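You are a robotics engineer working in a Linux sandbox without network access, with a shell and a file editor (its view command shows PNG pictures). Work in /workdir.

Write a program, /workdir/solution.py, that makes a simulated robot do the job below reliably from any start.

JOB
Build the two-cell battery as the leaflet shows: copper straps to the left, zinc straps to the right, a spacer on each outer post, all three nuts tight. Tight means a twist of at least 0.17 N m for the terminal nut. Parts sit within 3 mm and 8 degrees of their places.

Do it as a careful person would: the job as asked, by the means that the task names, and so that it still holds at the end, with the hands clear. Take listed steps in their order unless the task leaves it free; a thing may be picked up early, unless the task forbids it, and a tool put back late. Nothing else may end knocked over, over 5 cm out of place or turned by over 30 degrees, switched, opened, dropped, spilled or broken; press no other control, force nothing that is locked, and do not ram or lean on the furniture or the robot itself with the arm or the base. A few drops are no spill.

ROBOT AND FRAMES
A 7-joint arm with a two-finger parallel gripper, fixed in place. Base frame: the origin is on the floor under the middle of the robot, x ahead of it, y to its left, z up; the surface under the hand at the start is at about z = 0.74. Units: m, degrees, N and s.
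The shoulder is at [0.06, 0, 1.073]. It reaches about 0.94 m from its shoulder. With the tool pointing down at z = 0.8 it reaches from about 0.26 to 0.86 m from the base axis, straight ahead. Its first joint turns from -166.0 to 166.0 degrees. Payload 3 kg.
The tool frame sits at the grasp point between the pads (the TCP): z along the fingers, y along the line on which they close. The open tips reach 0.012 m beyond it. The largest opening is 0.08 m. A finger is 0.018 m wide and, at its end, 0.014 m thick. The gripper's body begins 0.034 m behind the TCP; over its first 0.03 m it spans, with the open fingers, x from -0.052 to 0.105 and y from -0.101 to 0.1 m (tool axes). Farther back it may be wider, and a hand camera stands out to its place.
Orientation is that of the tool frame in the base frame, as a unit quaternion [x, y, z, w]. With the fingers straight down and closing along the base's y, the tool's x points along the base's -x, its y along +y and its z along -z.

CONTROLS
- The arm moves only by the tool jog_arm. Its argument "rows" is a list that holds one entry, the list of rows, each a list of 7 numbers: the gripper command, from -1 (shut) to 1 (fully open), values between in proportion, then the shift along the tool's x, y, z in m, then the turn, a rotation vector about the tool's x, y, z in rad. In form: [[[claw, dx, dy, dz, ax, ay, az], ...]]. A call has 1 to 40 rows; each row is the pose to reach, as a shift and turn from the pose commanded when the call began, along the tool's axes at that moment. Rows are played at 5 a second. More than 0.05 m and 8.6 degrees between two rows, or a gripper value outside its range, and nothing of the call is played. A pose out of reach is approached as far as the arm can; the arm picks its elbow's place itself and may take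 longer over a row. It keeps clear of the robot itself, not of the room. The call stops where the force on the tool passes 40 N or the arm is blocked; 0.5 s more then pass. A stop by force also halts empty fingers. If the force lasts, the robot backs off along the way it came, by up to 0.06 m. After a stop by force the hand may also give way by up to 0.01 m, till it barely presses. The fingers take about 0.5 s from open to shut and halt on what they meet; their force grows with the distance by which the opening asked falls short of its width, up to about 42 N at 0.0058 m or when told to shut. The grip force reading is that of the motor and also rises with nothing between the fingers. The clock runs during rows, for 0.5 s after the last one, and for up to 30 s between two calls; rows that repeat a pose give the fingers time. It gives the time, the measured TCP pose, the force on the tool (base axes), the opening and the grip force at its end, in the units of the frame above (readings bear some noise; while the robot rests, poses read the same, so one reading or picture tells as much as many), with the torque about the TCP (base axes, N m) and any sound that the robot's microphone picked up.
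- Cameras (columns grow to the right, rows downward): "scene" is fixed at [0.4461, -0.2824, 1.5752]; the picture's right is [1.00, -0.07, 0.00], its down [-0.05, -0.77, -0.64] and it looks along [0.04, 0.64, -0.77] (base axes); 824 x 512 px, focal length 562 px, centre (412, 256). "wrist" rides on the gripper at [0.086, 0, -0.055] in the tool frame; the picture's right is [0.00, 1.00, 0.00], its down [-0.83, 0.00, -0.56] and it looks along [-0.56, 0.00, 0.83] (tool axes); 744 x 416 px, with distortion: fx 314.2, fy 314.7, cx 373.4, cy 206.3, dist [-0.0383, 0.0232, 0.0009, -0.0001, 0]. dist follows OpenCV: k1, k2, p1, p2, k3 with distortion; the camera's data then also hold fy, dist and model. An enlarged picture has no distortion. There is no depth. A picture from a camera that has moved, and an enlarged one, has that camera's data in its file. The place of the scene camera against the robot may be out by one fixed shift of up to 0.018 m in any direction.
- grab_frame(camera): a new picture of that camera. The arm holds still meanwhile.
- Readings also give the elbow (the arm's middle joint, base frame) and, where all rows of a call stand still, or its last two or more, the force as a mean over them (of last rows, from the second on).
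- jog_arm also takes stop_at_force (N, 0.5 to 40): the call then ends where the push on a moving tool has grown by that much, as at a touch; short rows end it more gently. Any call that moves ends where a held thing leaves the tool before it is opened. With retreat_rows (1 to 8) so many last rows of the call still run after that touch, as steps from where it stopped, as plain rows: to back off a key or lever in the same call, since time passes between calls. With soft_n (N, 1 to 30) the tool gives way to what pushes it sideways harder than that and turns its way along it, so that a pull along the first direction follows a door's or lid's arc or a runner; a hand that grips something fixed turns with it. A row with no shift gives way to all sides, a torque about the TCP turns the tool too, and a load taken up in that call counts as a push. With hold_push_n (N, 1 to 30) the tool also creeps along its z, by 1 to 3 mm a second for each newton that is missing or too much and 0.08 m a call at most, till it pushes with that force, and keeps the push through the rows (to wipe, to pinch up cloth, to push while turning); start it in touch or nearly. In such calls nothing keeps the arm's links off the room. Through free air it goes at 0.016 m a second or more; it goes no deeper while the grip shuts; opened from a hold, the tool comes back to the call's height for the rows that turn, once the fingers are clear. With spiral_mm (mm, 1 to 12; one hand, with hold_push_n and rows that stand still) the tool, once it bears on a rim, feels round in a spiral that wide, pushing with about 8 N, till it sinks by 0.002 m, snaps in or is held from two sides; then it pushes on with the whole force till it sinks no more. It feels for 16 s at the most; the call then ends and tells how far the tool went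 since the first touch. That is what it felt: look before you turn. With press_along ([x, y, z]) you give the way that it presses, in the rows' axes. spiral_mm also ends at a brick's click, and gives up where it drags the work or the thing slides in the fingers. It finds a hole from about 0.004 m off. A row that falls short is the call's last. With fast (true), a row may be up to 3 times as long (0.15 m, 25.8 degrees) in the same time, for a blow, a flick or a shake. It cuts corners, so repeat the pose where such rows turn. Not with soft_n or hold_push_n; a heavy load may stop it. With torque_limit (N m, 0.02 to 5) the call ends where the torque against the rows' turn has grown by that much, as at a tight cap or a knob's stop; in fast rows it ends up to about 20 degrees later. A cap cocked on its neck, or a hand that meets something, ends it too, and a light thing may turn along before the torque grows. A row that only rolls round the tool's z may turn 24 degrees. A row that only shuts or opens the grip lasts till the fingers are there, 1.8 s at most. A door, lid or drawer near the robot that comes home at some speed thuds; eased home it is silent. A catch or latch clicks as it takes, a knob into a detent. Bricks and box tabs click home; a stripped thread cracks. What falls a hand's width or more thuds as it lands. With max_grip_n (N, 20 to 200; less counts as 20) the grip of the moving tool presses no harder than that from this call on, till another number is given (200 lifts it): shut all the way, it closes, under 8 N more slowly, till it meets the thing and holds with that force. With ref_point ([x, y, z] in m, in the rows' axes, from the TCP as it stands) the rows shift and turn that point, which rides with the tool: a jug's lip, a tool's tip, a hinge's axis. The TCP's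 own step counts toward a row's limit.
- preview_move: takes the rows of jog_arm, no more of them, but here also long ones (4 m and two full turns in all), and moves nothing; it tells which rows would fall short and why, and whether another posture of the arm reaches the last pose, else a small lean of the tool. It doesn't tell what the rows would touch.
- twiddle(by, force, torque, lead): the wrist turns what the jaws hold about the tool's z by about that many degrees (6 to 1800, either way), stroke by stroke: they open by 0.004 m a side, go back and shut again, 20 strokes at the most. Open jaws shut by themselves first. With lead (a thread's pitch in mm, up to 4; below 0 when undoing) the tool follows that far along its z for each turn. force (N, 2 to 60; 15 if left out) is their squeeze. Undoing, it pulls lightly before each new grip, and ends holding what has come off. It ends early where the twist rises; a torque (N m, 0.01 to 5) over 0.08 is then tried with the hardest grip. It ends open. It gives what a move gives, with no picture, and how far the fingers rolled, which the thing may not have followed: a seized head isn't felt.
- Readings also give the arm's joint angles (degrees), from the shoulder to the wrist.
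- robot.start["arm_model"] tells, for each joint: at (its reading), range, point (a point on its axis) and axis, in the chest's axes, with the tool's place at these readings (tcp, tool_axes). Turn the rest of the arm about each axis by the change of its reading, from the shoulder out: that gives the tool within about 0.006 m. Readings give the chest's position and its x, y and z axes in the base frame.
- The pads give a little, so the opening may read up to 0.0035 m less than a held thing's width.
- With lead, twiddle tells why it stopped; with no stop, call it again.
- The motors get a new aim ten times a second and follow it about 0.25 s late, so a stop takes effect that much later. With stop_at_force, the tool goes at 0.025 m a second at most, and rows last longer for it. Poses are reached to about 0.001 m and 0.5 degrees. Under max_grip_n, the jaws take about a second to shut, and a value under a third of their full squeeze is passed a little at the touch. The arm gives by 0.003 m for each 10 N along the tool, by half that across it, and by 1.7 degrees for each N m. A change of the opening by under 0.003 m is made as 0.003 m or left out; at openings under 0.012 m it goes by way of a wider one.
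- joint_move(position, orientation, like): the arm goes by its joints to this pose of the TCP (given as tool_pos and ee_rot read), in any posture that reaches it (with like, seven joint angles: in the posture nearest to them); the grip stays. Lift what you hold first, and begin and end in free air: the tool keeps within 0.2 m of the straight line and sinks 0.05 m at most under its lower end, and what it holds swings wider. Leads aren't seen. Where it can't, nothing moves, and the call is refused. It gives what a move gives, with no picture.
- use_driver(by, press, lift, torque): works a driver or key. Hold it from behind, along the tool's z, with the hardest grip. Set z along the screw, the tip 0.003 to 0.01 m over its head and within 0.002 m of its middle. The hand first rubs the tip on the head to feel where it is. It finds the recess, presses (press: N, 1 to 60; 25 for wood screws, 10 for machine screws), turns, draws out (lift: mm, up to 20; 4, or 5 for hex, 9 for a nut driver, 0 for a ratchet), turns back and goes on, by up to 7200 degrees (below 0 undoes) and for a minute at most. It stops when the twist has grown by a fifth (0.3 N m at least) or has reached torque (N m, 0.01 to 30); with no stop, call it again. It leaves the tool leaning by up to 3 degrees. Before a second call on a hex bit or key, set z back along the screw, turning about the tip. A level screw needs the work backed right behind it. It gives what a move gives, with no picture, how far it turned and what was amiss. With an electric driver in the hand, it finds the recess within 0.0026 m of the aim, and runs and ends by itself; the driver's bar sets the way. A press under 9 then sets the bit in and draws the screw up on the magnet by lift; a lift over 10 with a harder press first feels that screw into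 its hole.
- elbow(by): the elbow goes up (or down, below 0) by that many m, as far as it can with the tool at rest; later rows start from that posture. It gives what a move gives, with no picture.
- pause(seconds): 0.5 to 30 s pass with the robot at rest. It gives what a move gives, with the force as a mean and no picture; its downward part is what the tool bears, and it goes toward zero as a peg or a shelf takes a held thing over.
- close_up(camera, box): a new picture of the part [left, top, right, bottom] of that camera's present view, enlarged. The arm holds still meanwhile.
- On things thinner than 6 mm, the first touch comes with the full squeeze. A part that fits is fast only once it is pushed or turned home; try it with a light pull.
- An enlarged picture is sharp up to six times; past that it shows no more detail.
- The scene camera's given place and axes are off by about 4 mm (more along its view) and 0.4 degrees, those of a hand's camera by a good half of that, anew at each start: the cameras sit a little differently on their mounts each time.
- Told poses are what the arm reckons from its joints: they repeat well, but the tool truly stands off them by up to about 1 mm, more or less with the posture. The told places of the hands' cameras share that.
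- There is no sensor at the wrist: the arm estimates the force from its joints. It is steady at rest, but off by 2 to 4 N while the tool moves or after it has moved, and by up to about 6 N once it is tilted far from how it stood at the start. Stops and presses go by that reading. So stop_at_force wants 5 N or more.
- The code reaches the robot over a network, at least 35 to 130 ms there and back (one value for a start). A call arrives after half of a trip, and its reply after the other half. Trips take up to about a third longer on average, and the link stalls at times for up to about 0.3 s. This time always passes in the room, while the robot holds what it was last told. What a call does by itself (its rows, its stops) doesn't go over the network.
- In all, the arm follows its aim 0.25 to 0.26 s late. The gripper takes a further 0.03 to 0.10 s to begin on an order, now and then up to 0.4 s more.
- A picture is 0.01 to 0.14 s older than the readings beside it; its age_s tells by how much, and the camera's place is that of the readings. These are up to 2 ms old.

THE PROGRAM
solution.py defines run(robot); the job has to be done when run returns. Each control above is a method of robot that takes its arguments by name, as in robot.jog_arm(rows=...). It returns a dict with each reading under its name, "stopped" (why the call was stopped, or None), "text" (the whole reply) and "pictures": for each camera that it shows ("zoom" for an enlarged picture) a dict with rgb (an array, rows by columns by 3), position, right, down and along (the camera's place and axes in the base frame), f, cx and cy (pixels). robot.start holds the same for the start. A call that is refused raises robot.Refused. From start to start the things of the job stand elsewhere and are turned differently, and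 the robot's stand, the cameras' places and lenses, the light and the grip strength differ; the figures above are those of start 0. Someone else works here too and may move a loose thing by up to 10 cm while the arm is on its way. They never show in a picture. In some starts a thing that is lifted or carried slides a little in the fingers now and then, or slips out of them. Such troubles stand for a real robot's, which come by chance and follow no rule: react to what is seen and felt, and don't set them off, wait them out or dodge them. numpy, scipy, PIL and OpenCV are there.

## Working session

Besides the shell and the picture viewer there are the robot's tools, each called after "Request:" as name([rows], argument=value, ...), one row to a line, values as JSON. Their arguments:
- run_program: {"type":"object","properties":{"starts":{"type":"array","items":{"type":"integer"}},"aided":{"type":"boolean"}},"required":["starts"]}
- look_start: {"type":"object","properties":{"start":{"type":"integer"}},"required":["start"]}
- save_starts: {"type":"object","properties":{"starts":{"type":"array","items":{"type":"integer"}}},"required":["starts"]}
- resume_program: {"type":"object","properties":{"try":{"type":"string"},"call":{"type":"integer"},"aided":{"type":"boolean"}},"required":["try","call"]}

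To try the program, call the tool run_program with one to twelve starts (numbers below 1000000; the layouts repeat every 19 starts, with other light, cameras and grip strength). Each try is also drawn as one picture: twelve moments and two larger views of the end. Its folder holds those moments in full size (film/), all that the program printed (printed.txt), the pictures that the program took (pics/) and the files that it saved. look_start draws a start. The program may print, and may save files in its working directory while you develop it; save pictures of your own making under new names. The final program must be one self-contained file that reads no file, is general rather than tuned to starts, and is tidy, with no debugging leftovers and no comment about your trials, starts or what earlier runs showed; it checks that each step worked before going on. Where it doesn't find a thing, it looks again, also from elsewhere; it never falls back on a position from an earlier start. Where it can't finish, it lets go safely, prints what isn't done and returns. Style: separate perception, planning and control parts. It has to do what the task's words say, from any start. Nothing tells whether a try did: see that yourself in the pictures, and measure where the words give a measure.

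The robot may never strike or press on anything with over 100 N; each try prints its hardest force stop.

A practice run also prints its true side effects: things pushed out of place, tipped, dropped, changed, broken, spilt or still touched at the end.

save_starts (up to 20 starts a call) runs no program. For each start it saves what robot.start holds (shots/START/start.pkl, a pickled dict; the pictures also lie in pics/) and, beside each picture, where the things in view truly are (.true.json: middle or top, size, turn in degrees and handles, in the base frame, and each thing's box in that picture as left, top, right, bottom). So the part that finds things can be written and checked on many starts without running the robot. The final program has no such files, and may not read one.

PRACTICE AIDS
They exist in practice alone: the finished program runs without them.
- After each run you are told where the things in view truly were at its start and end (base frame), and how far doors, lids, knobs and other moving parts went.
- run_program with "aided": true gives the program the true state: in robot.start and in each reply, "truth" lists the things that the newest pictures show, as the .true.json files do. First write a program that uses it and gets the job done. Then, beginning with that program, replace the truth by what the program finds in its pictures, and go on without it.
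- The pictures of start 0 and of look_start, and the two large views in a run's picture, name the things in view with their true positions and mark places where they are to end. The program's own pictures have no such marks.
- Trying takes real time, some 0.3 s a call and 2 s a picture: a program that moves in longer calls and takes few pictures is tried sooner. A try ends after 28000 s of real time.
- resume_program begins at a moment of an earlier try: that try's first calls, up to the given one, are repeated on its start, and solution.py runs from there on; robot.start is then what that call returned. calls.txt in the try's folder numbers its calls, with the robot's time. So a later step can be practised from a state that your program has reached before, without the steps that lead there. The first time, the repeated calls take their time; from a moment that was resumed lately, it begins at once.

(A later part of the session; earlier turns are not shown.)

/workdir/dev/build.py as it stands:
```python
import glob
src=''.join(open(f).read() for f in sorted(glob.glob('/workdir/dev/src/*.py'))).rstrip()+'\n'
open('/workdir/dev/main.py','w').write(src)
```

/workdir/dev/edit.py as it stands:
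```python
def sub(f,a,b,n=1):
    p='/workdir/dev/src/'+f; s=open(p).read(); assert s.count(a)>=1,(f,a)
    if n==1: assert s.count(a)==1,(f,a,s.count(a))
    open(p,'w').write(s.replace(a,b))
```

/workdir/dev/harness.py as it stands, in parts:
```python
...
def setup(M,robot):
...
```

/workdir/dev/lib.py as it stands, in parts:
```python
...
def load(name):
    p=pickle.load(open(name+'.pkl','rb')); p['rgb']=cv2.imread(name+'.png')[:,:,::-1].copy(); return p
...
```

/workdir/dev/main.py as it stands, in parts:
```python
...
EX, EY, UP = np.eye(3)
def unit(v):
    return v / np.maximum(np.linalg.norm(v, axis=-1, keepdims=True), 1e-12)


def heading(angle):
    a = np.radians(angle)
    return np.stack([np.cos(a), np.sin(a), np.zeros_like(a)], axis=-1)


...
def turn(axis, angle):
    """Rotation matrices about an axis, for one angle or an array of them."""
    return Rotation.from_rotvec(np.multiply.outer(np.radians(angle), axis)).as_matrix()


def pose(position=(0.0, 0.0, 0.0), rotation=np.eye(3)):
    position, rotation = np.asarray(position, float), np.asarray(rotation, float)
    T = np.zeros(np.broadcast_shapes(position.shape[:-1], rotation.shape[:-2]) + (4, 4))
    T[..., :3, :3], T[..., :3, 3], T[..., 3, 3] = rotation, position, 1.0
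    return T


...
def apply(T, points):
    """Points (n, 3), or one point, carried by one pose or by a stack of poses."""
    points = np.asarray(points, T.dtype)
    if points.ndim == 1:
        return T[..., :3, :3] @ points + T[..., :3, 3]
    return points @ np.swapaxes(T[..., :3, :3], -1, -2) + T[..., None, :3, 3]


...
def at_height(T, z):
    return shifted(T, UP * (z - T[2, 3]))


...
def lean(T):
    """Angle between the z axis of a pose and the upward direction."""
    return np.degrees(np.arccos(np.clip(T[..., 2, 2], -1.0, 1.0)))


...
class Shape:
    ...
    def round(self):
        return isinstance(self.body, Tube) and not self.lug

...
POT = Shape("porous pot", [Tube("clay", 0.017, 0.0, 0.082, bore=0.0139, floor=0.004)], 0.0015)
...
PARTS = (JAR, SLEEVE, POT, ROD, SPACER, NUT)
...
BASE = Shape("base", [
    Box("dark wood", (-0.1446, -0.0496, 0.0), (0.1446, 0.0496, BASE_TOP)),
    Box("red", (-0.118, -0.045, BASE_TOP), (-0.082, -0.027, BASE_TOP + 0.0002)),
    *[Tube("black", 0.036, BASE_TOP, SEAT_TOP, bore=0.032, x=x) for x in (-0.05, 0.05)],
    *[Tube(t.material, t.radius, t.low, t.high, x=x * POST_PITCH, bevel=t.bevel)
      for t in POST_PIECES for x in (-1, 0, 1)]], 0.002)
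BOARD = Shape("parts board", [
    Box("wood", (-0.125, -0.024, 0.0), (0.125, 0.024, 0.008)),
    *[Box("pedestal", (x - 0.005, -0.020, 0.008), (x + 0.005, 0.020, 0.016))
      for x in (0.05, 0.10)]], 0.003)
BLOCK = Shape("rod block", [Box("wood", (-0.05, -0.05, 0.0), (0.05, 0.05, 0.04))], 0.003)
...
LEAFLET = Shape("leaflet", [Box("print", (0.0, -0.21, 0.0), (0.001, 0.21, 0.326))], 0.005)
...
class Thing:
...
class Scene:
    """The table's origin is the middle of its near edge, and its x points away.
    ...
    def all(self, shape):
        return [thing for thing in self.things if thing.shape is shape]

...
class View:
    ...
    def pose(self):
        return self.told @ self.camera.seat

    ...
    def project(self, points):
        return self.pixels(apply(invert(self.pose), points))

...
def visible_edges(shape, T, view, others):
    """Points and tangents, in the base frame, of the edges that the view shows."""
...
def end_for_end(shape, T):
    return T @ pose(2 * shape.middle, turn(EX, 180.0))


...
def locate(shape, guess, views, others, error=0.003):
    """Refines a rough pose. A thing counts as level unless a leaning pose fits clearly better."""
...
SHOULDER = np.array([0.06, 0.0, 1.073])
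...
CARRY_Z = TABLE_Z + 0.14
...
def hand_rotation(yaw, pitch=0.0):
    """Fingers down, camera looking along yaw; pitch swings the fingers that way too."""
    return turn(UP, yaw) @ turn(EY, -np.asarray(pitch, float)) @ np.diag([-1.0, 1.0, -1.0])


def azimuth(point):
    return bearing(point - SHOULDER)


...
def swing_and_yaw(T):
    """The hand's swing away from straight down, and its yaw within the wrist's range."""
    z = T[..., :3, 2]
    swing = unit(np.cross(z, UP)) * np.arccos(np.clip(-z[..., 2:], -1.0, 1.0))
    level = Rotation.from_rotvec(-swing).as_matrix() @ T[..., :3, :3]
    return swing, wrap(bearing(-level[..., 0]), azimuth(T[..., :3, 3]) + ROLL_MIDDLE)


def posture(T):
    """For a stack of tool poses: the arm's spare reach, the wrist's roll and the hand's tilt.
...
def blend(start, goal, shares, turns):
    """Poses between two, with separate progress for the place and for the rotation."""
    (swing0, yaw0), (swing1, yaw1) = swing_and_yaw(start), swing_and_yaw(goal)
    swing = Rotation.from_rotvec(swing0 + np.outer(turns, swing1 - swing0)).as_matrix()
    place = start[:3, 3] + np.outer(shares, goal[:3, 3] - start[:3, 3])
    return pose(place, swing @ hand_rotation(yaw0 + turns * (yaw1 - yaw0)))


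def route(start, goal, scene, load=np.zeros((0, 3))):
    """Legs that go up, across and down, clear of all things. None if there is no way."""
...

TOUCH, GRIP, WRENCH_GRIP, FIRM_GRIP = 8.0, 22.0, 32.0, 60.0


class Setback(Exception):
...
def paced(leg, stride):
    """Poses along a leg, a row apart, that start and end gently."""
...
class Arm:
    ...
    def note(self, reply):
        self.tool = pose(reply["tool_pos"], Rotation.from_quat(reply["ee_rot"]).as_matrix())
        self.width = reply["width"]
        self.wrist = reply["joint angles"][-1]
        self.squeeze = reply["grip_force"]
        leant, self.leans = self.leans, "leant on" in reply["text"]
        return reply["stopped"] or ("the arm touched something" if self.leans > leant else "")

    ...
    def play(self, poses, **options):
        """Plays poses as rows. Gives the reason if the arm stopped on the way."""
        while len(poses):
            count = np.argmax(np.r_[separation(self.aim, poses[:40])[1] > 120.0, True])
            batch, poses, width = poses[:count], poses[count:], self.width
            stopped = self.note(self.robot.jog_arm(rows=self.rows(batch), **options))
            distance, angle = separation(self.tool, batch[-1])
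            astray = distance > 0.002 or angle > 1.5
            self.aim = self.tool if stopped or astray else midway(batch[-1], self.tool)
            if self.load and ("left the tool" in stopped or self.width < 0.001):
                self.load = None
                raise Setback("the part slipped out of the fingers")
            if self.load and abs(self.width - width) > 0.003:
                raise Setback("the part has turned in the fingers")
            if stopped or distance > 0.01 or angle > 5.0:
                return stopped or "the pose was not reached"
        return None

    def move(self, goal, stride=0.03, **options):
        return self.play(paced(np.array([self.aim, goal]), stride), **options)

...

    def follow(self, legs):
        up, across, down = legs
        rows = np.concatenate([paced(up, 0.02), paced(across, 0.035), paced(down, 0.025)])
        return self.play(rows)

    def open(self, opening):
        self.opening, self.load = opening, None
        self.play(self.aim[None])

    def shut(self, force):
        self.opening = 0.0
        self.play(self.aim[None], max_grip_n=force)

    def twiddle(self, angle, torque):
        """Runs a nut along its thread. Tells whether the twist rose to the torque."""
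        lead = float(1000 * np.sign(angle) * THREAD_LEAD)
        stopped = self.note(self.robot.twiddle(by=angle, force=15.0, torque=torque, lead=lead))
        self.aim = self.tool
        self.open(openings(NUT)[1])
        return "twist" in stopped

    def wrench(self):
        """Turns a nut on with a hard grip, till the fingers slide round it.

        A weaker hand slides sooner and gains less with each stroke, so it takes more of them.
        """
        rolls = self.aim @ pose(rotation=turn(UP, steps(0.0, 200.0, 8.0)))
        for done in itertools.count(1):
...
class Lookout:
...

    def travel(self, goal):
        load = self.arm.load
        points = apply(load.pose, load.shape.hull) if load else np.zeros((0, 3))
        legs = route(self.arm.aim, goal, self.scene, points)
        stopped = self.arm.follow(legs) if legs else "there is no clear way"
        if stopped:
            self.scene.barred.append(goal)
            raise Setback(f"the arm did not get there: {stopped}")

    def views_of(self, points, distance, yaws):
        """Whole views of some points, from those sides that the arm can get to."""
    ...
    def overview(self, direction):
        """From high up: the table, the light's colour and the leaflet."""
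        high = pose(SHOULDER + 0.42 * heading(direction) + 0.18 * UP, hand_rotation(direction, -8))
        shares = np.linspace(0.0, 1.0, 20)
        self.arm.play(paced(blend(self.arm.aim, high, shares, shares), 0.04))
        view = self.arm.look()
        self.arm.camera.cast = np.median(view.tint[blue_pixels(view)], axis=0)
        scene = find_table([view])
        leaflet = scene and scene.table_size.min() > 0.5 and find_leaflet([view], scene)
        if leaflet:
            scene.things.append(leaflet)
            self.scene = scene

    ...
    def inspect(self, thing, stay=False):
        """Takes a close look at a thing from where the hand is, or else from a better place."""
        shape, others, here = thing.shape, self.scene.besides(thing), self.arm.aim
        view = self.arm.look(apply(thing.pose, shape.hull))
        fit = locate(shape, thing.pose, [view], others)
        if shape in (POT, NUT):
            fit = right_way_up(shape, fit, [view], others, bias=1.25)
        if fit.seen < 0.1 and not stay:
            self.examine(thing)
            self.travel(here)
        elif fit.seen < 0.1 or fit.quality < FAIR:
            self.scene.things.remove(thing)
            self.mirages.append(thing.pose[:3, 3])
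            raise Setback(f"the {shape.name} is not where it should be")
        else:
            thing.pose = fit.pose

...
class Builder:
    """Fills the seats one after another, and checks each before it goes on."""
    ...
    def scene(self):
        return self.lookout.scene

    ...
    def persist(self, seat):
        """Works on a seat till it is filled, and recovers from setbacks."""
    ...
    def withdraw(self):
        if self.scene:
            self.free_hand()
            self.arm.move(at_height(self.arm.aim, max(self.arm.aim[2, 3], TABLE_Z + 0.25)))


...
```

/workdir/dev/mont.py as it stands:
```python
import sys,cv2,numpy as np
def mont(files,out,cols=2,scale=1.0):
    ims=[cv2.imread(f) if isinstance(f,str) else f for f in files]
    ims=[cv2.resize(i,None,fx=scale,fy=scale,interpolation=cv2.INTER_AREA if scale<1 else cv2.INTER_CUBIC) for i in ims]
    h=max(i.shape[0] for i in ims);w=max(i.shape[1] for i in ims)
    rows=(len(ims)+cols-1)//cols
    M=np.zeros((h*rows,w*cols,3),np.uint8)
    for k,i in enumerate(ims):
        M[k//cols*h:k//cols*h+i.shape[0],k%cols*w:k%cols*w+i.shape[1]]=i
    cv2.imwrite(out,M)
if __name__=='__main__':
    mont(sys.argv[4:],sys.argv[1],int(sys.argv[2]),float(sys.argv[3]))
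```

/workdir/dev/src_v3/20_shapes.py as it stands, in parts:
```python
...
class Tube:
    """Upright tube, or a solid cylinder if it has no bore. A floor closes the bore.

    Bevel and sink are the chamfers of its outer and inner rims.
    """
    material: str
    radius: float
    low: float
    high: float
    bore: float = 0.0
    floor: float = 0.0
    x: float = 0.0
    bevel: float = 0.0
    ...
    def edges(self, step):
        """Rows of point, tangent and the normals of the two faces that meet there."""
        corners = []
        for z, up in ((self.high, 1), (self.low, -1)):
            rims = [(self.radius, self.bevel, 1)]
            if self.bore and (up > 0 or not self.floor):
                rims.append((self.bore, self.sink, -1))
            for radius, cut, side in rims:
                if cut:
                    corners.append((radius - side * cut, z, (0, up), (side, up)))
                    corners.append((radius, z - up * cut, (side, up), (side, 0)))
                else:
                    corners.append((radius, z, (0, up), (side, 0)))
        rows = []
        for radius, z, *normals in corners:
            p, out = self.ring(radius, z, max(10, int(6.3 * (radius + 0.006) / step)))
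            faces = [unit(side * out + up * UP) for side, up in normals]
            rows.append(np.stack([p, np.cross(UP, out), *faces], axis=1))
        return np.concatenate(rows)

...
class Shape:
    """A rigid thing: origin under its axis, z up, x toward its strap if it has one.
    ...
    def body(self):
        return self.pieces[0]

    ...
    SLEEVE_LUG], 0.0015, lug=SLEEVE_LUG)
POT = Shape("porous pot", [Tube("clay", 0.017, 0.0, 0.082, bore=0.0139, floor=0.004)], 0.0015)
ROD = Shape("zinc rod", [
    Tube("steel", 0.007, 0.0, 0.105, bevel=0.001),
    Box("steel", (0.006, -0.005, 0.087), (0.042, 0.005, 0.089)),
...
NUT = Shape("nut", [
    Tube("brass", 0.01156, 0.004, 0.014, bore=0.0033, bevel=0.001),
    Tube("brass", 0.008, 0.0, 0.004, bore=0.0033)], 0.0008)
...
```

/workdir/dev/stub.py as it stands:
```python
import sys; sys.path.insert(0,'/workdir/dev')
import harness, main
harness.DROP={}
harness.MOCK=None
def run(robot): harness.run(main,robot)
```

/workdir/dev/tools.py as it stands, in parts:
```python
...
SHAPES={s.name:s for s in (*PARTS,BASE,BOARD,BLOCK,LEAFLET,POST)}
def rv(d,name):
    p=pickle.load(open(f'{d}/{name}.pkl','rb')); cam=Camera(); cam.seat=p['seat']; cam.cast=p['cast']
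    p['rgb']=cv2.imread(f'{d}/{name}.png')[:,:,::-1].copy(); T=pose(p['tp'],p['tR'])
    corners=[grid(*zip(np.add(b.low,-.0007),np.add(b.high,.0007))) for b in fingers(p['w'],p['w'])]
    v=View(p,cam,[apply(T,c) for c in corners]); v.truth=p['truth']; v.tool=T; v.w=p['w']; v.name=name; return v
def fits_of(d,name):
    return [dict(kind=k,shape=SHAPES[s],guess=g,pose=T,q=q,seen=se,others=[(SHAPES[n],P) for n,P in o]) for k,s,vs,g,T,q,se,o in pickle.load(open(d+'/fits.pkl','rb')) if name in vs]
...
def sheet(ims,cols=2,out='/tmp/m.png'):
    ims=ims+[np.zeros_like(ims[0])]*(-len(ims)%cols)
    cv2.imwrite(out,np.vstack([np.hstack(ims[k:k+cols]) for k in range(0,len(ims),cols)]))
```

View /tmp/m.png

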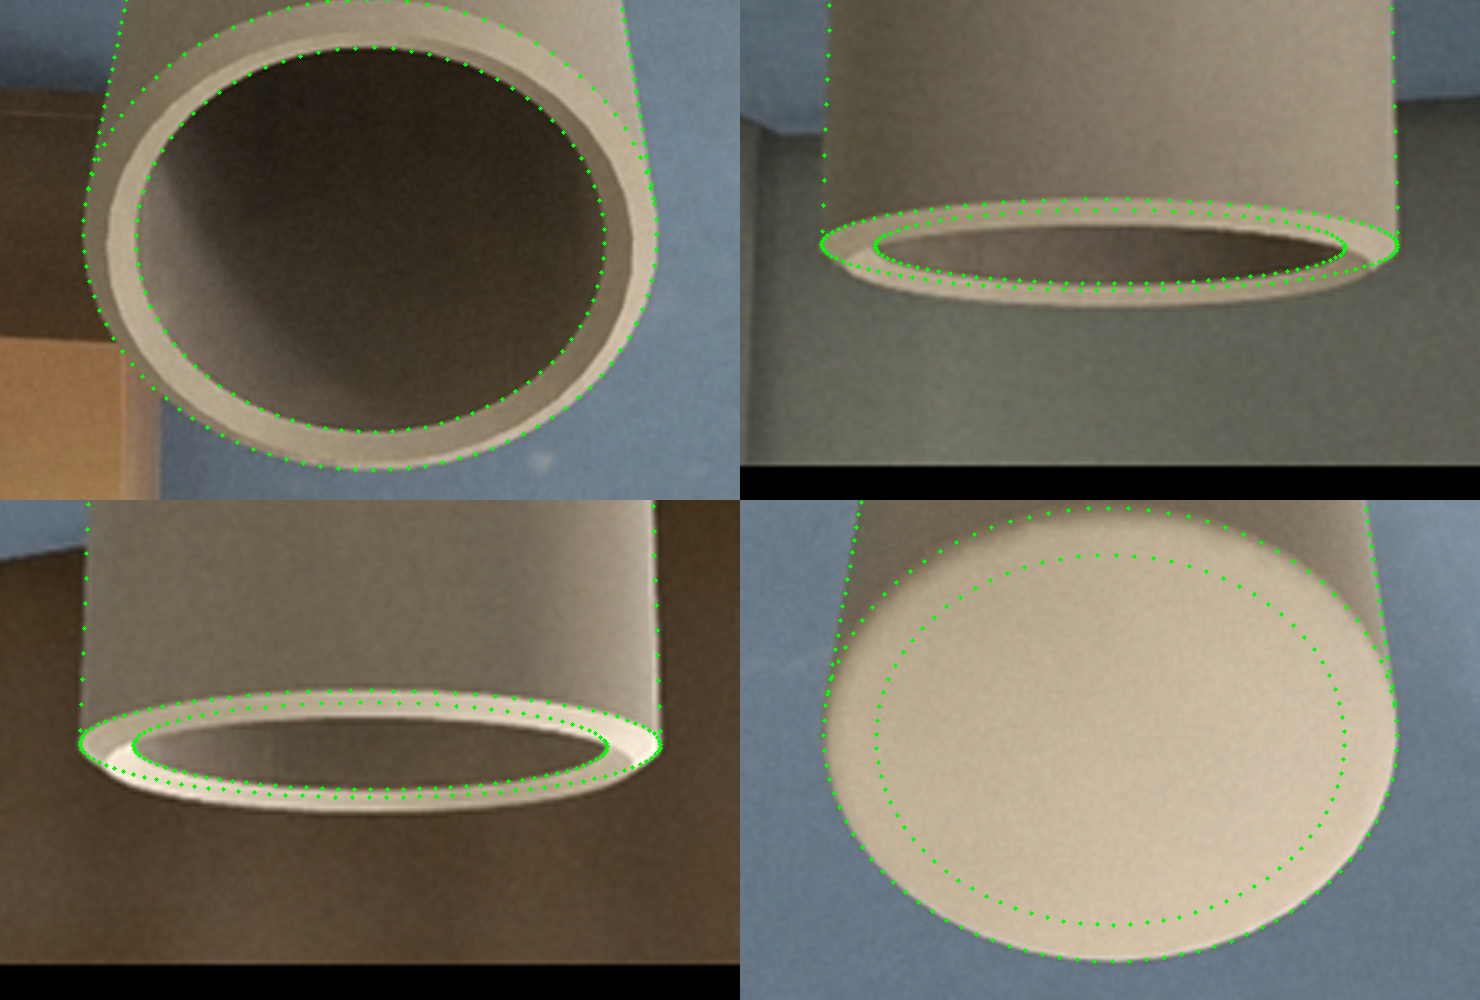

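```bash
cd /workdir/dev; python - <<'E'
from edit import sub
sub('20_shapes.py','''            for radius, cut, side in rims:
                if cut:
''','''            for radius, cut, side in rims:
                if cut and (up > 0 or not self.floor):
''')
sub('20_shapes.py','''    Bevel and sink are the chamfers of its outer and inner rims.
''','''    Bevel and sink are the chamfers of its outer and inner rims; a floor has none.
''')
E
cd ..; cat > /tmp/pot.py <<'E'
import sys; sys.path.insert(0,'/workdir/dev')
from tools import *
cv2.setNumThreads(1)
cases=[]
for d in sorted(glob.glob('/workdir/runs/02[256]_*')):
    for k,s,vs,g,T,q,se,o in pickle.load(open(d+'/fits.pkl','rb')):
        if s=='porous pot' and k=='locate' and len(vs)==1 and lean(T)<10 and T[2,3]<.745: cases.append((d,vs[0],T,[(SHAPES[n],P) for n,P in o]))
views=[(rv(d,n),T,o) for d,n,T,o in cases]
views=[(v,T,o) for v,T,o in views if all(t['tilt']<10 for t in v.truth or [] if t['name']=='porous pot')][::2]
print(len(views))
for high,bev,sink,r,b in [(.082,0,0,.017,.0139),(.082,.0015,.0015,.017,.0139),(.083,.0015,.0015,.017,.0139),(.0835,.0015,.0015,.017,.0139),(.084,.0015,.0015,.017,.0139),(.0835,.0015,.0015,.017,.014),(.0835,.0015,.0015,.0169,.0139),(.083,.0013,.0013,.017,.0139)]:
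    S=Shape('porous pot',[Tube('clay',r,0,high,bore=b,floor=.004,bevel=bev,sink=sink)],.0015); M.PARTS=M.PARTS+(S,)
    f=[locate(S,T,[v],o) for v,T,o in views]
    print(high,bev,r,b,'q %.3f min %.2f'%(np.mean([x.quality for x in f]),min(x.quality for x in f)),'z %.4f'%np.mean([x.pose[2,3] for x in f]))
E
python /tmp/pot.py
```

```text
14
0.082 0 0.017 0.0139 q 0.850 min 0.72 z 0.7402
0.082 0.0015 0.017 0.0139 q 0.820 min 0.69 z 0.7415
0.083 0.0015 0.017 0.0139 q 0.820 min 0.69 z 0.7407
0.0835 0.0015 0.017 0.0139 q 0.820 min 0.70 z 0.7402
0.084 0.0015 0.017 0.0139 q 0.817 min 0.70 z 0.7398
0.0835 0.0015 0.017 0.014 q 0.814 min 0.69 z 0.7400
0.0835 0.0015 0.0169 0.0139 q 0.812 min 0.69 z 0.7405
0.083 0.0013 0.017 0.0139 q 0.796 min 0.68 z 0.7405
```

```bash
cd /workdir; cat > /tmp/z.py <<'E'
import sys; sys.path.insert(0,'/workdir/dev')
from tools import *
d='/workdir/runs/026_start132'; ims=[]
S=Shape('porous pot',[Tube('clay',.017,0,.0835,bore=.0139,floor=.004,bevel=.0015,sink=.0015)],.0015); M.PARTS=M.PARTS+(S,)
for n in sys.argv[1:]:
    v=rv(d,'v%03d'%int(n)); f=fits_of(d,v.name)[0]; T=f['pose']
    if lean(T)>90: T=end_for_end(POT,T)
    ft=locate(S,T,[v],f['others']); T=ft.pose; fl=locate(S,end_for_end(S,T),[v],f['others']); print(n,ft.quality,ft.count,fl.quality,fl.count,ft.evidence,fl.evidence)
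    c=v.project(apply(T,.082*UP))[0]; w=int(v.f*.022/v.project(apply(T,.082*UP))[1]); k=740/(2*w)
    A=np.array([[k,0,370-k*c[0]],[0,k,250-k*c[1]]])
    im=cv2.warpAffine(v.rgb[:,:,::-1],A,(740,500),flags=cv2.INTER_CUBIC)
    P,_,_=visible_edges(S,T,v,())
    for u in v.project(P)[0]@A[:,:2].T+A[:,2]: cv2.circle(im,(int(round(u[0])),int(round(u[1]))),2,(0,255,0),-1)
    ims.append(im)
sheet(ims)
E
python /tmp/z.py 24 27 29 35
```

```text
24 0.8383570102568868 506 0.8663403904923974 244 181.32864718998474 94.26705528014497
27 0.8186752785565761 425 0.8706794635839622 253 143.93699338654483 98.84190428674243
29 0.839732648412315 426 0.8843339144734632 249 153.2461082236462 100.67914470389235
35 0.6190324657812674 423 0.8479817558281324 260 58.810733025476104 95.67525651531443
```

View /tmp/m.png

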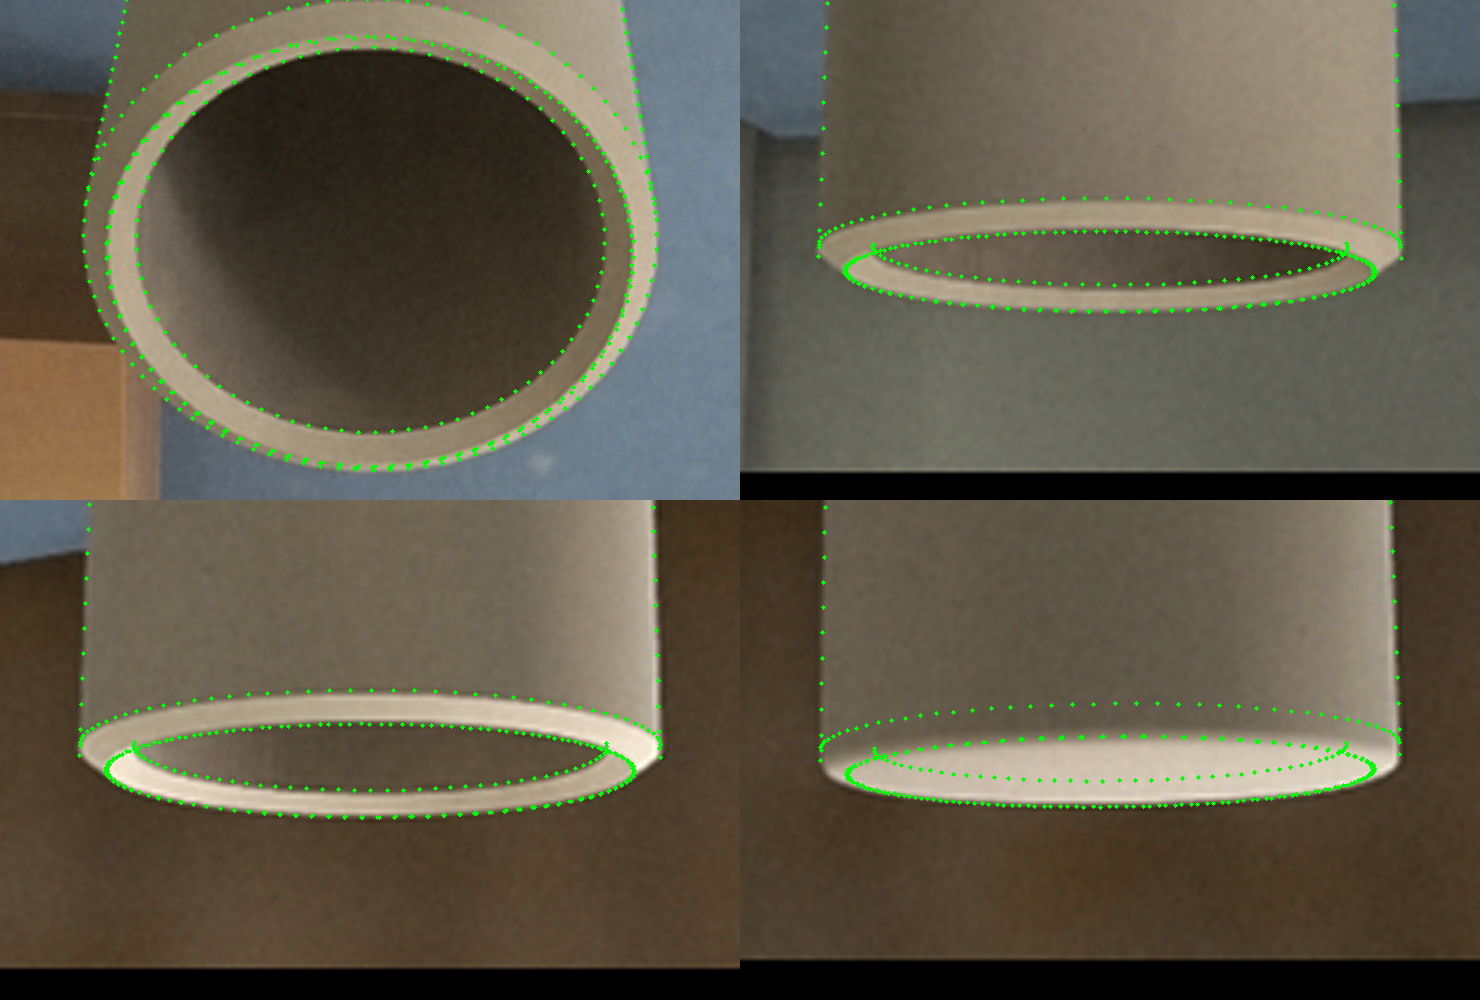

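```bash
cd /workdir/dev; python - <<'E'
from edit import sub
sub('20_shapes.py','''POT = Shape("porous pot", [Tube("clay", 0.017, 0.0, 0.082, bore=0.0139, floor=0.004)], 0.0015)
''','''POT = Shape("porous pot", [
    Tube("clay", 0.017, 0.0, 0.083, bore=0.0139, floor=0.004, bevel=0.0015, sink=0.0015)], 0.0015)
''')
E
cd ..; cat > /tmp/way.py <<'E'
import sys; sys.path.insert(0,'/workdir/dev')
from tools import *
cv2.setNumThreads(1)
S={'pot':POT,'nut':NUT}[sys.argv[1]]; TN={'pot':'porous pot','nut':'terminal nut'}[sys.argv[1]]
out=[]
for d in sorted(glob.glob('/workdir/runs/02[0-26]_*')+glob.glob('/workdir/runs/017_*')):
    seen=set()
    try: F=pickle.load(open(d+'/fits.pkl','rb'))
    except: continue
    for k,s,vs,g,T,q,se,o in F:
        if s!=S.name or k!='locate' or len(vs)!=1 or vs[0] in seen or q<.5: continue
        seen.add(vs[0]); v=rv(d,vs[0]); o=[(SHAPES[n],P) for n,P in o]
        tr=[t for t in v.truth or [] if t['name']==TN]
        if not tr or v.f<350: continue
        t=min(tr,key=lambda t:np.linalg.norm(apply(T,S.middle)-t['centre']))
        if np.linalg.norm(apply(T,S.middle)-t['centre'])>.008: continue
        if abs(t['tilt']-90)<12: continue
        if abs(lean(T)-t['tilt'])>abs(180-lean(T)-t['tilt']): T=end_for_end(S,T)
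        a=locate(S,T,[v],o); b=locate(S,end_for_end(S,a.pose),[v],o)
        face=90-np.degrees(np.arccos(abs(unit(v.eye-apply(T,(S.body.high if lean(T)<90 else 0)*UP))@T[:3,2])))
        out.append((b.evidence/max(a.evidence,20),a.evidence/max(b.evidence,20),d[-12:],vs[0],t['tilt'],round(face),round(T[2,3],3),round(a.quality,2),round(a.evidence),round(b.quality,2),round(b.evidence)))
out.sort(reverse=True); print(len(out))
for x in out[:10]: print('%.2f %.2f'%x[:2],*x[2:])
print('truly inverted')
for x in out:
    if x[4]>100: print('%.2f %.2f'%x[:2],*x[2:])
print('min q',sorted(x[7] for x in out)[:8])
E
python dev/build.py; (python /tmp/way.py pot > /tmp/w1.txt & python /tmp/way.py nut > /tmp/w2.txt; wait); cat /tmp/w1.txt /tmp/w2.txt
```

```text
99
1.13 0.88 026_start132 v030 0 2 0.738 0.8 25 0.78 28
1.08 0.92 026_start132 v043 0 1 0.739 0.79 23 0.75 25
0.97 1.03 /020_start65 v054 0 3 0.74 0.77 76 0.82 74
0.94 1.06 026_start132 v037 180 2 0.823 0.81 70 0.72 66
0.92 1.09 026_start132 v050 180 1 0.823 0.83 74 0.72 68
0.92 1.09 /021_start65 v040 0 3 0.74 0.78 81 0.82 74
0.88 1.13 /021_start59 v033 78 25 0.756 0.85 83 0.79 73
0.71 1.42 026_start132 v035 180 6 0.824 0.84 94 0.64 66
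0.70 1.44 026_start132 v048 180 7 0.824 0.84 95 0.64 66
0.66 1.52 026_start132 v055 0 6 0.741 0.81 139 0.84 91
truly inverted
0.94 1.06 026_start132 v037 180 2 0.823 0.81 70 0.72 66
0.92 1.09 026_start132 v050 180 1 0.823 0.83 74 0.72 68
0.71 1.42 026_start132 v035 180 6 0.824 0.84 94 0.64 66
0.70 1.44 026_start132 v048 180 7 0.824 0.84 95 0.64 66
0.13 4.44 026_start132 v049 180 52 0.822 0.84 89 0.5 12
0.12 4.40 026_start132 v036 180 52 0.822 0.84 88 0.5 11
min q [0.67, 0.69, 0.71, 0.72, 0.76, 0.76, 0.76, 0.77]
195
0.55 1.82 /020_start68 v078 180 53 0.755 0.71 118 0.63 65
0.38 2.63 /020_start68 v085 180 52 0.755 0.67 94 0.56 36
0.38 2.65 /020_start68 v086 180 83 0.754 0.75 140 0.61 53
0.36 2.81 /020_start68 v092 180 82 0.754 0.77 147 0.61 52
0.28 3.56 026_start106 v049 0 53 0.74 0.86 162 0.57 46
0.27 3.65 /020_start68 v079 180 83 0.754 0.8 166 0.6 46
0.26 3.84 /020_start68 v091 180 83 0.753 0.75 149 0.57 39
0.23 4.34 /020_start68 v061 0 53 0.74 0.86 162 0.55 37
0.23 4.39 /020_start61 v046 0 53 0.74 0.86 159 0.55 36
0.22 4.61 026_start106 v064 0 51 0.74 0.82 145 0.54 31
truly inverted
0.55 1.82 /020_start68 v078 180 53 0.755 0.71 118 0.63 65
0.38 2.63 /020_start68 v085 180 52 0.755 0.67 94 0.56 36
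0.38 2.65 /020_start68 v086 180 83 0.754 0.75 140 0.61 53
0.36 2.81 /020_start68 v092 180 82 0.754 0.77 147 0.61 52
0.27 3.65 /020_start68 v079 180 83 0.754 0.8 166 0.6 46
0.26 3.84 /020_start68 v091 180 83 0.753 0.75 149 0.57 39
min q [0.67, 0.67, 0.69, 0.71, 0.71, 0.72, 0.72, 0.73]
```

```bash
cd /workdir/dev; python - <<'E'
from edit import sub
sub('60_lookout.py','bias=1.25)','bias=1.35)')
sub('60_lookout.py','''    def travel(self, goal):
        load = self.arm.load
        points = apply(load.pose, load.shape.hull) if load else np.zeros((0, 3))
        legs = route(self.arm.aim, goal, self.scene, points)
        stopped = self.arm.follow(legs) if legs else "there is no clear way"
        if stopped:
''','''    def travel(self, goal):
        """Goes to a pose over all things. If there is no way, tries from the first posture."""
        arm = self.arm
        points = apply(arm.load.pose, arm.load.shape.hull) if arm.load else np.zeros((0, 3))
        stopped = arm.follow(route(arm.aim, goal, self.scene, points))
        if stopped == OUT_OF_REACH:
            arm.unwind()
            stopped = arm.follow(route(arm.aim, goal, self.scene, points))
        if stopped:
''')
sub('50_arm.py','''TOUCH, GRIP, WRENCH_GRIP, FIRM_GRIP = 8.0, 22.0, 32.0, 60.0
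''','''TOUCH, GRIP, WRENCH_GRIP, FIRM_GRIP = 8.0, 22.0, 32.0, 60.0
OUT_OF_REACH = "the pose is out of reach"
''')
sub('50_arm.py','return stopped or "the pose was not reached"','return stopped or OUT_OF_REACH')
sub('50_arm.py','''    def follow(self, legs):
        up, across, down = legs
        rows = np.concatenate([paced(up, 0.02), paced(across, 0.035), paced(down, 0.025)])
        return self.play(rows)
''','''    def follow(self, legs):
        if not legs:
            return OUT_OF_REACH
        up, across, down = legs
        return self.play(np.r_[paced(up, 0.02), paced(across, 0.035), paced(down, 0.025)])

    def swing(self, goal):
        """Goes straight to a pose high up, and rolls the wrist the way that it can go."""
        shares = np.linspace(0.0, 1.0, 20)
        self.play(paced(blend(self.aim, goal, shares, shares), 0.04))

    def unwind(self):
        """Rises and goes back to the first posture, which frees a wrist that has rolled over.

        Till then, such a wrist can only rise with the tool in line with the forearm.
        """
        start = self.robot.start
        if self.move(at_height(self.aim, max(self.aim[2, 3], SHOULDER[2] + 0.05))):
            ahead, yaw = azimuth(self.aim[:3, 3]), swing_and_yaw(self.aim)[1]
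            self.swing(pose(SHOULDER + 0.55 * heading(ahead) + 0.05 * UP,
                            turn(heading(ahead - 90.0), 55.0) @ hand_rotation(yaw)))
        if self.tool[2, 3] > CARRY_Z + 0.15:
            with suppress(self.robot.Refused):
                self.note(self.robot.joint_move(position=start["tool_pos"], orientation=start["ee_rot"],
                                                like=start["joint angles"]))
                self.aim = self.tool
''')
sub('60_lookout.py','''        high = pose(SHOULDER + 0.42 * heading(direction) + 0.18 * UP, hand_rotation(direction, -8))
        shares = np.linspace(0.0, 1.0, 20)
        self.arm.play(paced(blend(self.arm.aim, high, shares, shares), 0.04))
''','''        high = SHOULDER + 0.42 * heading(direction) + 0.18 * UP
        self.arm.swing(pose(high, hand_rotation(direction, -8.0)))
''')
sub('50_arm.py','''                self.note(self.robot.joint_move(position=start["tool_pos"], orientation=start["ee_rot"],
                                                like=start["joint angles"]))
''','''                self.note(self.robot.joint_move(
                    position=start["tool_pos"], orientation=start["ee_rot"],
                    like=start["joint angles"]))
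''')
E
cd ..; python dev/build.py; head -3 runs/026_start132/log.txt | cut -c1-200; sed -n 250,256p runs/026_start132/calls.txt; cat > solution.py <<'E'
import sys; sys.path.insert(0,'/workdir/dev')
import harness, main, pickle, numpy as np
from main import *
def run(robot):
    spy=harness.setup(main,robot)
    b=main.Builder(spy)
    first=pickle.load(open('/workdir/shots/56/start.pkl','rb'))
    spy.start=dict(spy.start,**{k:first[k] for k in('tool_pos','ee_rot','joint angles')})
    sc=pickle.load(open('/workdir/runs/026_start132/scene_253.pkl','rb')); S={s.name:s for s in (*PARTS,BASE,BOARD,BLOCK,LEAFLET)}
    b.lookout.scene=Scene(sc['table'],sc['size'],[Thing(S[n],T,st) for (n,T),st in zip(sc['things'],sc['settled'])])
    b.arm.camera.seat=sc['seat']; b.arm.camera.cast=sc['cast']; b.lookout.base=b.scene.all(BASE)[0]
    b.todo=b.todo[5:6]
    b.persist(b.todo[0]); b.withdraw()
E
ls runs/026_start132/scene_2*; grep -n "def __init__(self, robot)" -A10 dev/src/50_arm.py | grep start
```

```text
#1 jog n=9  t=2 p=[0.3869, 0.2642, 1.253] F=[-0.6, -0.6, -0.7] M=0.08 g=0 w=0.0800 j=[22, -20, 14, 110, 4, 96, -4]  
#2 look v000 f=311
#3 jog n=15  t=7 p=[0.6872, 0.1422, 1.0274] F=[-2.6, -0.1, -0.6] M=0.08 g=0 w=0.0800 j=[12, 30, 4, 80, -11, 87, -26]  
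250 639.0 s jog_arm
251 641.5 s jog_arm
252 642.9 s jog_arm
253 643.0 s close_up
254 649.7 s jog_arm
255 650.5 s jog_arm
256 652.3 s jog_arm
runs/026_start132/scene_203.pkl
runs/026_start132/scene_221.pkl
runs/026_start132/scene_223.pkl
runs/026_start132/scene_237.pkl
runs/026_start132/scene_253.pkl
runs/026_start132/scene_258.pkl
runs/026_start132/scene_263.pkl
runs/026_start132/scene_268.pkl
runs/026_start132/scene_273.pkl
41-        self.note(robot.start)
45-        lens = robot.start["pictures"]["wrist"]
```

```bash
cd /workdir; cat > solution.py <<'E'
import sys; sys.path.insert(0,'/workdir/dev')
import harness, main, pickle, numpy as np
from main import *
def run(robot):
    first=pickle.load(open('/workdir/shots/56/start.pkl','rb'))
    class R:
        start=dict(robot.start,pictures=first['pictures']); Refused=robot.Refused
        def __getattr__(s,n): return getattr(robot,n)
    spy=harness.setup(main,R())
    b=main.Builder(spy)
    spy.start=dict(spy.start,**{k:first[k] for k in('tool_pos','ee_rot','joint angles')})
    sc=pickle.load(open('/workdir/runs/026_start132/scene_253.pkl','rb')); S={s.name:s for s in (*PARTS,BASE,BOARD,BLOCK,LEAFLET)}
    b.lookout.scene=Scene(sc['table'],sc['size'],[Thing(S[n],T,st) for (n,T),st in zip(sc['things'],sc['settled'])])
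    b.arm.camera.seat=sc['seat']; b.arm.camera.cast=sc['cast']; b.lookout.base=b.scene.all(BASE)[0]
    b.todo=b.todo[5:6]
    b.persist(b.todo[0]); b.withdraw()
E
```

```text
(no output)
```

Request:
resume_program(try="026_start132", call=252, aided=true)

```text
start 132: the program ran to its end; ended at 711 s after 31 calls; force stops 0; side effects: none; picture: runs/027_start132/film.png
truly, at the start (base frame, m): battery jar middle [0.369, 0.328, 0.769], turned -21.0 degrees; copper sleeve middle [0.405, 0.668, 0.785], turned 72.0 degrees; porous pot middle [0.912, 0.31, 0.781], turned -122.0 degrees; zinc rod middle [0.716, 0.144, 0.797], turned -34.0 degrees; spacer washer middle [0.536, 0.294, 0.758], turned -44.0 degrees; battery jar middle [0.319, 0.432, 0.769], turned 162.0 degrees; copper sleeve middle [0.561, 0.583, 0.785], turned 135.0 degrees; porous pot middle [0.623, 0.129, 0.781], turned -14.0 degrees; zinc rod middle [0.745, 0.187, 0.797], turned -34.0 degrees; spacer washer middle [0.572, 0.26, 0.758], turned -44.0 degrees; terminal nut middle [0.453, 0.365, 0.755], turned 172.0 degrees; terminal nut middle [0.518, 0.396, 0.747], turned -173.0 degrees; terminal nut middle [0.467, 0.266, 0.747], turned -122.0 degrees
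truly, at the end (base frame, m): battery jar middle [0.635, 0.381, 0.781], turned -6.0 degrees; copper sleeve middle [0.552, 0.463, 0.801], turned -45.0 degrees; porous pot middle [0.635, 0.381, 0.797], turned 89.0 degrees; zinc rod middle [0.716, 0.144, 0.797], turned -34.0 degrees; spacer washer middle [0.536, 0.294, 0.758], turned -44.0 degrees; battery jar middle [0.564, 0.451, 0.781], turned 161.0 degrees; copper sleeve middle [0.623, 0.393, 0.801], turned -45.0 degrees; porous pot middle [0.564, 0.451, 0.797], turned 61.0 degrees; zinc rod middle [0.745, 0.187, 0.797], turned -34.0 degrees; spacer washer middle [0.572, 0.26, 0.758], turned -44.0 degrees; terminal nut middle [0.453, 0.365, 0.755], turned 172.0 degrees; terminal nut middle [0.518, 0.396, 0.747], turned -173.0 degrees; terminal nut middle [0.467, 0.266, 0.747], turned -122.0 degrees; parts board middle [0.5, 0.329, 0.748], turned -44.0 degrees; rod block middle [0.73, 0.166, 0.76], turned -34.0 degrees; leaflet middle [0.738, 0.677, 0.873], turned -52.0 degrees
```

```bash
cd /workdir; cut -c1-300 runs/027_start132/log.txt
```

```text
== right porous pot direct cost 1.3 depth 0.0105 off 0.0000 tilt 0/0 roll 47/101 r 0.54 at [0.299 0.49  0.741]  [real 780 cpu 3 s 135 MB]
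#1 jog n=21  t=649 p=[0.3027, 0.4705, 0.8939] F=[-0.4, -1.3, -0.5] M=-0.26 g=0 w=0.0796 j=[40, 30, 17, 106, -163, -32, 112]  {'out of reach, approached as far as the arm can': 'row 13 (row 13: joint 5, 6 at its end (1 is at the shoulder); short by 0.005 m and 5.0 degrees)'}
#2 jog n=11  t=650 p=[0.3019, 0.4702, 0.9009] F=[0.0, -1.7, -1.1] M=-0.13 g=0 w=0.0796 j=[40, 29, 16, 106, -163, -33, 112]  {'out of reach, approached as far as the arm can': 'row 2 (row 2: joint 5, 6 at its end (1 is at the shoulder); short by 0.019 m and 0.0 degrees)'}
#3 jog n=9  t=652 p=[0.312, 0.488, 1.1229] F=[0.1, -1.0, 0.7] M=-0.25 g=0 w=0.0796 j=[59, -7, -5, 125, -139, -10, 88]  
#4 joi n=0 {'position': [0.2351, 0.469, 1.0962], 'orientation': [0.0, 1.0, 0.0, 0.0], 'like': [69.1, -9.1, 0.4, 125.2, 0.1, 63.9, 69.5]} t=656 p=[0.2355, 0.4689, 1.096] F=[-1.7, -2.1, 0.4] M=0.10 g=0 w=0.0796 j=[68, -9, 1, 125, 0, 64, 69]  
#5 jog n=23  t=661 p=[0.2987, 0.491, 0.8806] F=[-1.8, -1.1, 1.2] M=-0.14 g=0 w=0.0796 j=[60, 16, 4, 128, -2, 35, -46]  
#6 look v000 f=772
  locate porous pot q0.83 s1.00 moved [0.1 0.2 -0.9] rot [-0.3  0.1 -0. ] lean 0.3 TRUTH d=[0.9 1.0 0.4] tilt 0
  locate porous pot q0.89 s0.85 moved [0.0 -0.0 -1.2] rot [-0.1 -0.1  0. ] lean 179.7 TRUTH d=[0.9 1.0 -0.7] tilt 0
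#7 jog n=3  t=662 p=[0.2996, 0.4903, 0.8795] F=[-1.9, -1.6, 1.3] M=-0.03 g=0 w=0.0546 j=[60, 16, 4, 128, -2, 35, -46]  
#8 jog n=15 {'stop_at_force': 8.0} t=666 p=[0.2993, 0.4905, 0.8246] F=[-0.9, 0.5, -0.4] M=-0.02 g=0 w=0.0437 j=[60, 24, 4, 128, -2, 28, -46]  
#9 jog n=1 {'max_grip_n': 22.0} t=667 p=[0.2993, 0.4905, 0.8248] F=[-1.0, 0.5, -0.3] M=-0.01 g=20 w=0.0330 j=[60, 24, 4, 128, -2, 28, -46]  
#10 jog n=24  t=673 p=[0.6353, 0.3808, 0.9657] F=[-1.7, -1.0, -1.5] M=0.06 g=20 w=0.0325 j=[37, 30, -4, 92, 2, 58, -102]  
#11 look v001 f=534
  locate_held porous pot q0.74 s0.75 moved [0.5 0.0 0.1] rot [ 0.5 -0.7 -0.4] lean 1.1 TRUTH d=[1.2 0.8 0.8] tilt 1
#12 jog n=2  t=674 p=[0.6353, 0.3807, 0.9652] F=[-1.9, 0.3, -2.3] M=-0.08 g=21 w=0.0325 j=[36, 30, -4, 92, 3, 57, -104]  
#13 jog n=2  t=675 p=[0.6351, 0.3807, 0.9642] F=[-2.0, -0.3, -2.0] M=0.03 g=20 w=0.0325 j=[36, 30, -4, 92, 3, 57, -104]  
#14 jog n=28 {'stop_at_force': 8.0} t=681 p=[0.635, 0.3807, 0.8438] F=[-1.4, -0.5, 0.0] M=-0.12 g=20 w=0.0325 j=[36, 40, -4, 94, 4, 45, -105]  
#15 jog n=2  t=682 p=[0.636, 0.3803, 0.8436] F=[-1.9, -1.4, -0.3] M=0.05 g=20 w=0.0325 j=[37, 41, -4, 94, 4, 46, -104]  
#16 jog n=2  t=683 p=[0.6355, 0.3808, 0.8436] F=[-1.7, -1.3, -0.4] M=-0.06 g=19 w=0.0325 j=[37, 41, -4, 94, 4, 45, -105]  
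#17 jog n=7 {'stop_at_force': 8.0} t=685 p=[0.6359, 0.3811, 0.8436] F=[-2.4, -1.9, 5.7] M=-0.05 g=20 w=0.0325 j=[36, 41, -4, 94, 4, 45, -105]  
#18 jog n=16  t=689 p=[0.6354, 0.3809, 0.961] F=[-1.7, -1.1, -0.9] M=-0.09 g=19 w=0.0325 j=[36, 31, -3, 92, 3, 57, -104]  
#19 look v002 f=531
  locate_held porous pot q0.75 s0.78 moved [0.6 -0.1 -3.1] rot [0.4 0.5 0.6] lean 0.8 TRUTH d=[0.5 0.6 1.0] tilt 0
#20 jog n=5  t=691 p=[0.6356, 0.3808, 0.9679] F=[-2.8, -1.5, -0.6] M=-0.08 g=20 w=0.0325 j=[36, 30, -3, 91, 3, 59, -103]  
#21 jog n=28 {'stop_at_force': 8.0} t=697 p=[0.6359, 0.3814, 0.8464] F=[-0.9, -1.6, -0.5] M=0.10 g=20 w=0.0325 j=[36, 41, -3, 93, 4, 46, -104]  
#22 jog n=2  t=698 p=[0.6354, 0.3806, 0.8464] F=[-1.0, -1.7, -0.3] M=0.10 g=20 w=0.0325 j=[36, 40, -3, 93, 4, 46, -104]  
#23 jog n=2  t=699 p=[0.6353, 0.3806, 0.8463] F=[-1.0, -1.6, -0.3] M=0.09 g=19 w=0.0325 j=[36, 40, -3, 93, 4, 46, -104]  
#24 jog n=6 {'stop_at_force': 8.0} t=700 p=[0.6356, 0.3813, 0.8435] F=[-0.7, -1.3, 0.2] M=0.14 g=20 w=0.0325 j=[36, 41, -3, 93, 4, 46, -104]  
#25 jog n=1  t=702 p=[0.6356, 0.3813, 0.8435] F=[-0.5, -1.4, -0.3] M=0.13 g=0 w=0.0445 j=[36, 41, -3, 93, 4, 46, -104]  
#26 jog n=10 {'stop_at_force': 8.0} t=704 p=[0.6354, 0.3809, 0.8739] F=[-0.9, -0.8, 0.0] M=-0.31 g=0 w=0.0445 j=[36, 38, -3, 93, 4, 49, -103]  
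#27 jog n=4  t=706 p=[0.6362, 0.3803, 0.8986] F=[-1.1, -1.1, -1.2] M=-0.02 g=0 w=0.0800 j=[36, 36, -3, 93, 3, 51, -103]  
#28 look v003 f=778
  locate porous pot q0.78 s0.83 moved [0.0 -0.1 0.7] rot [-0.2 -0.1 -0. ] lean 0.1 TRUTH d=[1.1 0.5 1.2] tilt 0
  locate porous pot q0.87 s0.54 moved [-0.1 0.1 -1.2] rot [-0.2 -0.1  0. ] lean 179.7 TRUTH d=[1.1 0.6 -0.0] tilt 0
  SITS right porous pot [-0.1 0.0 0.7] lean 0.2 yaw 0.0
  SITS right porous pot [-0.1 0.0 0.7] lean 0.2 yaw 0.0
#29 jog n=1  t=707 p=[0.6362, 0.3804, 0.8985] F=[-1.2, -1.2, -1.2] M=-0.02 g=0 w=0.0800 j=[36, 36, -3, 93, 3, 51, -103]  
#30 jog n=10 {'stop_at_force': 8.0} t=709 p=[0.6366, 0.3794, 0.9289] F=[-0.6, 0.0, -1.0] M=-0.03 g=0 w=0.0800 j=[37, 33, -5, 92, 4, 54, -104]  
#31 jog n=6  t=711 p=[0.6363, 0.3795, 0.9895] F=[-1.3, -1.9, 0.7] M=0.03 g=0 w=0.0800 j=[37, 29, -4, 90, 3, 61, -103]  
```

```bash
cd /workdir; cp dev/stub.py solution.py
```

```text
(no output)
```

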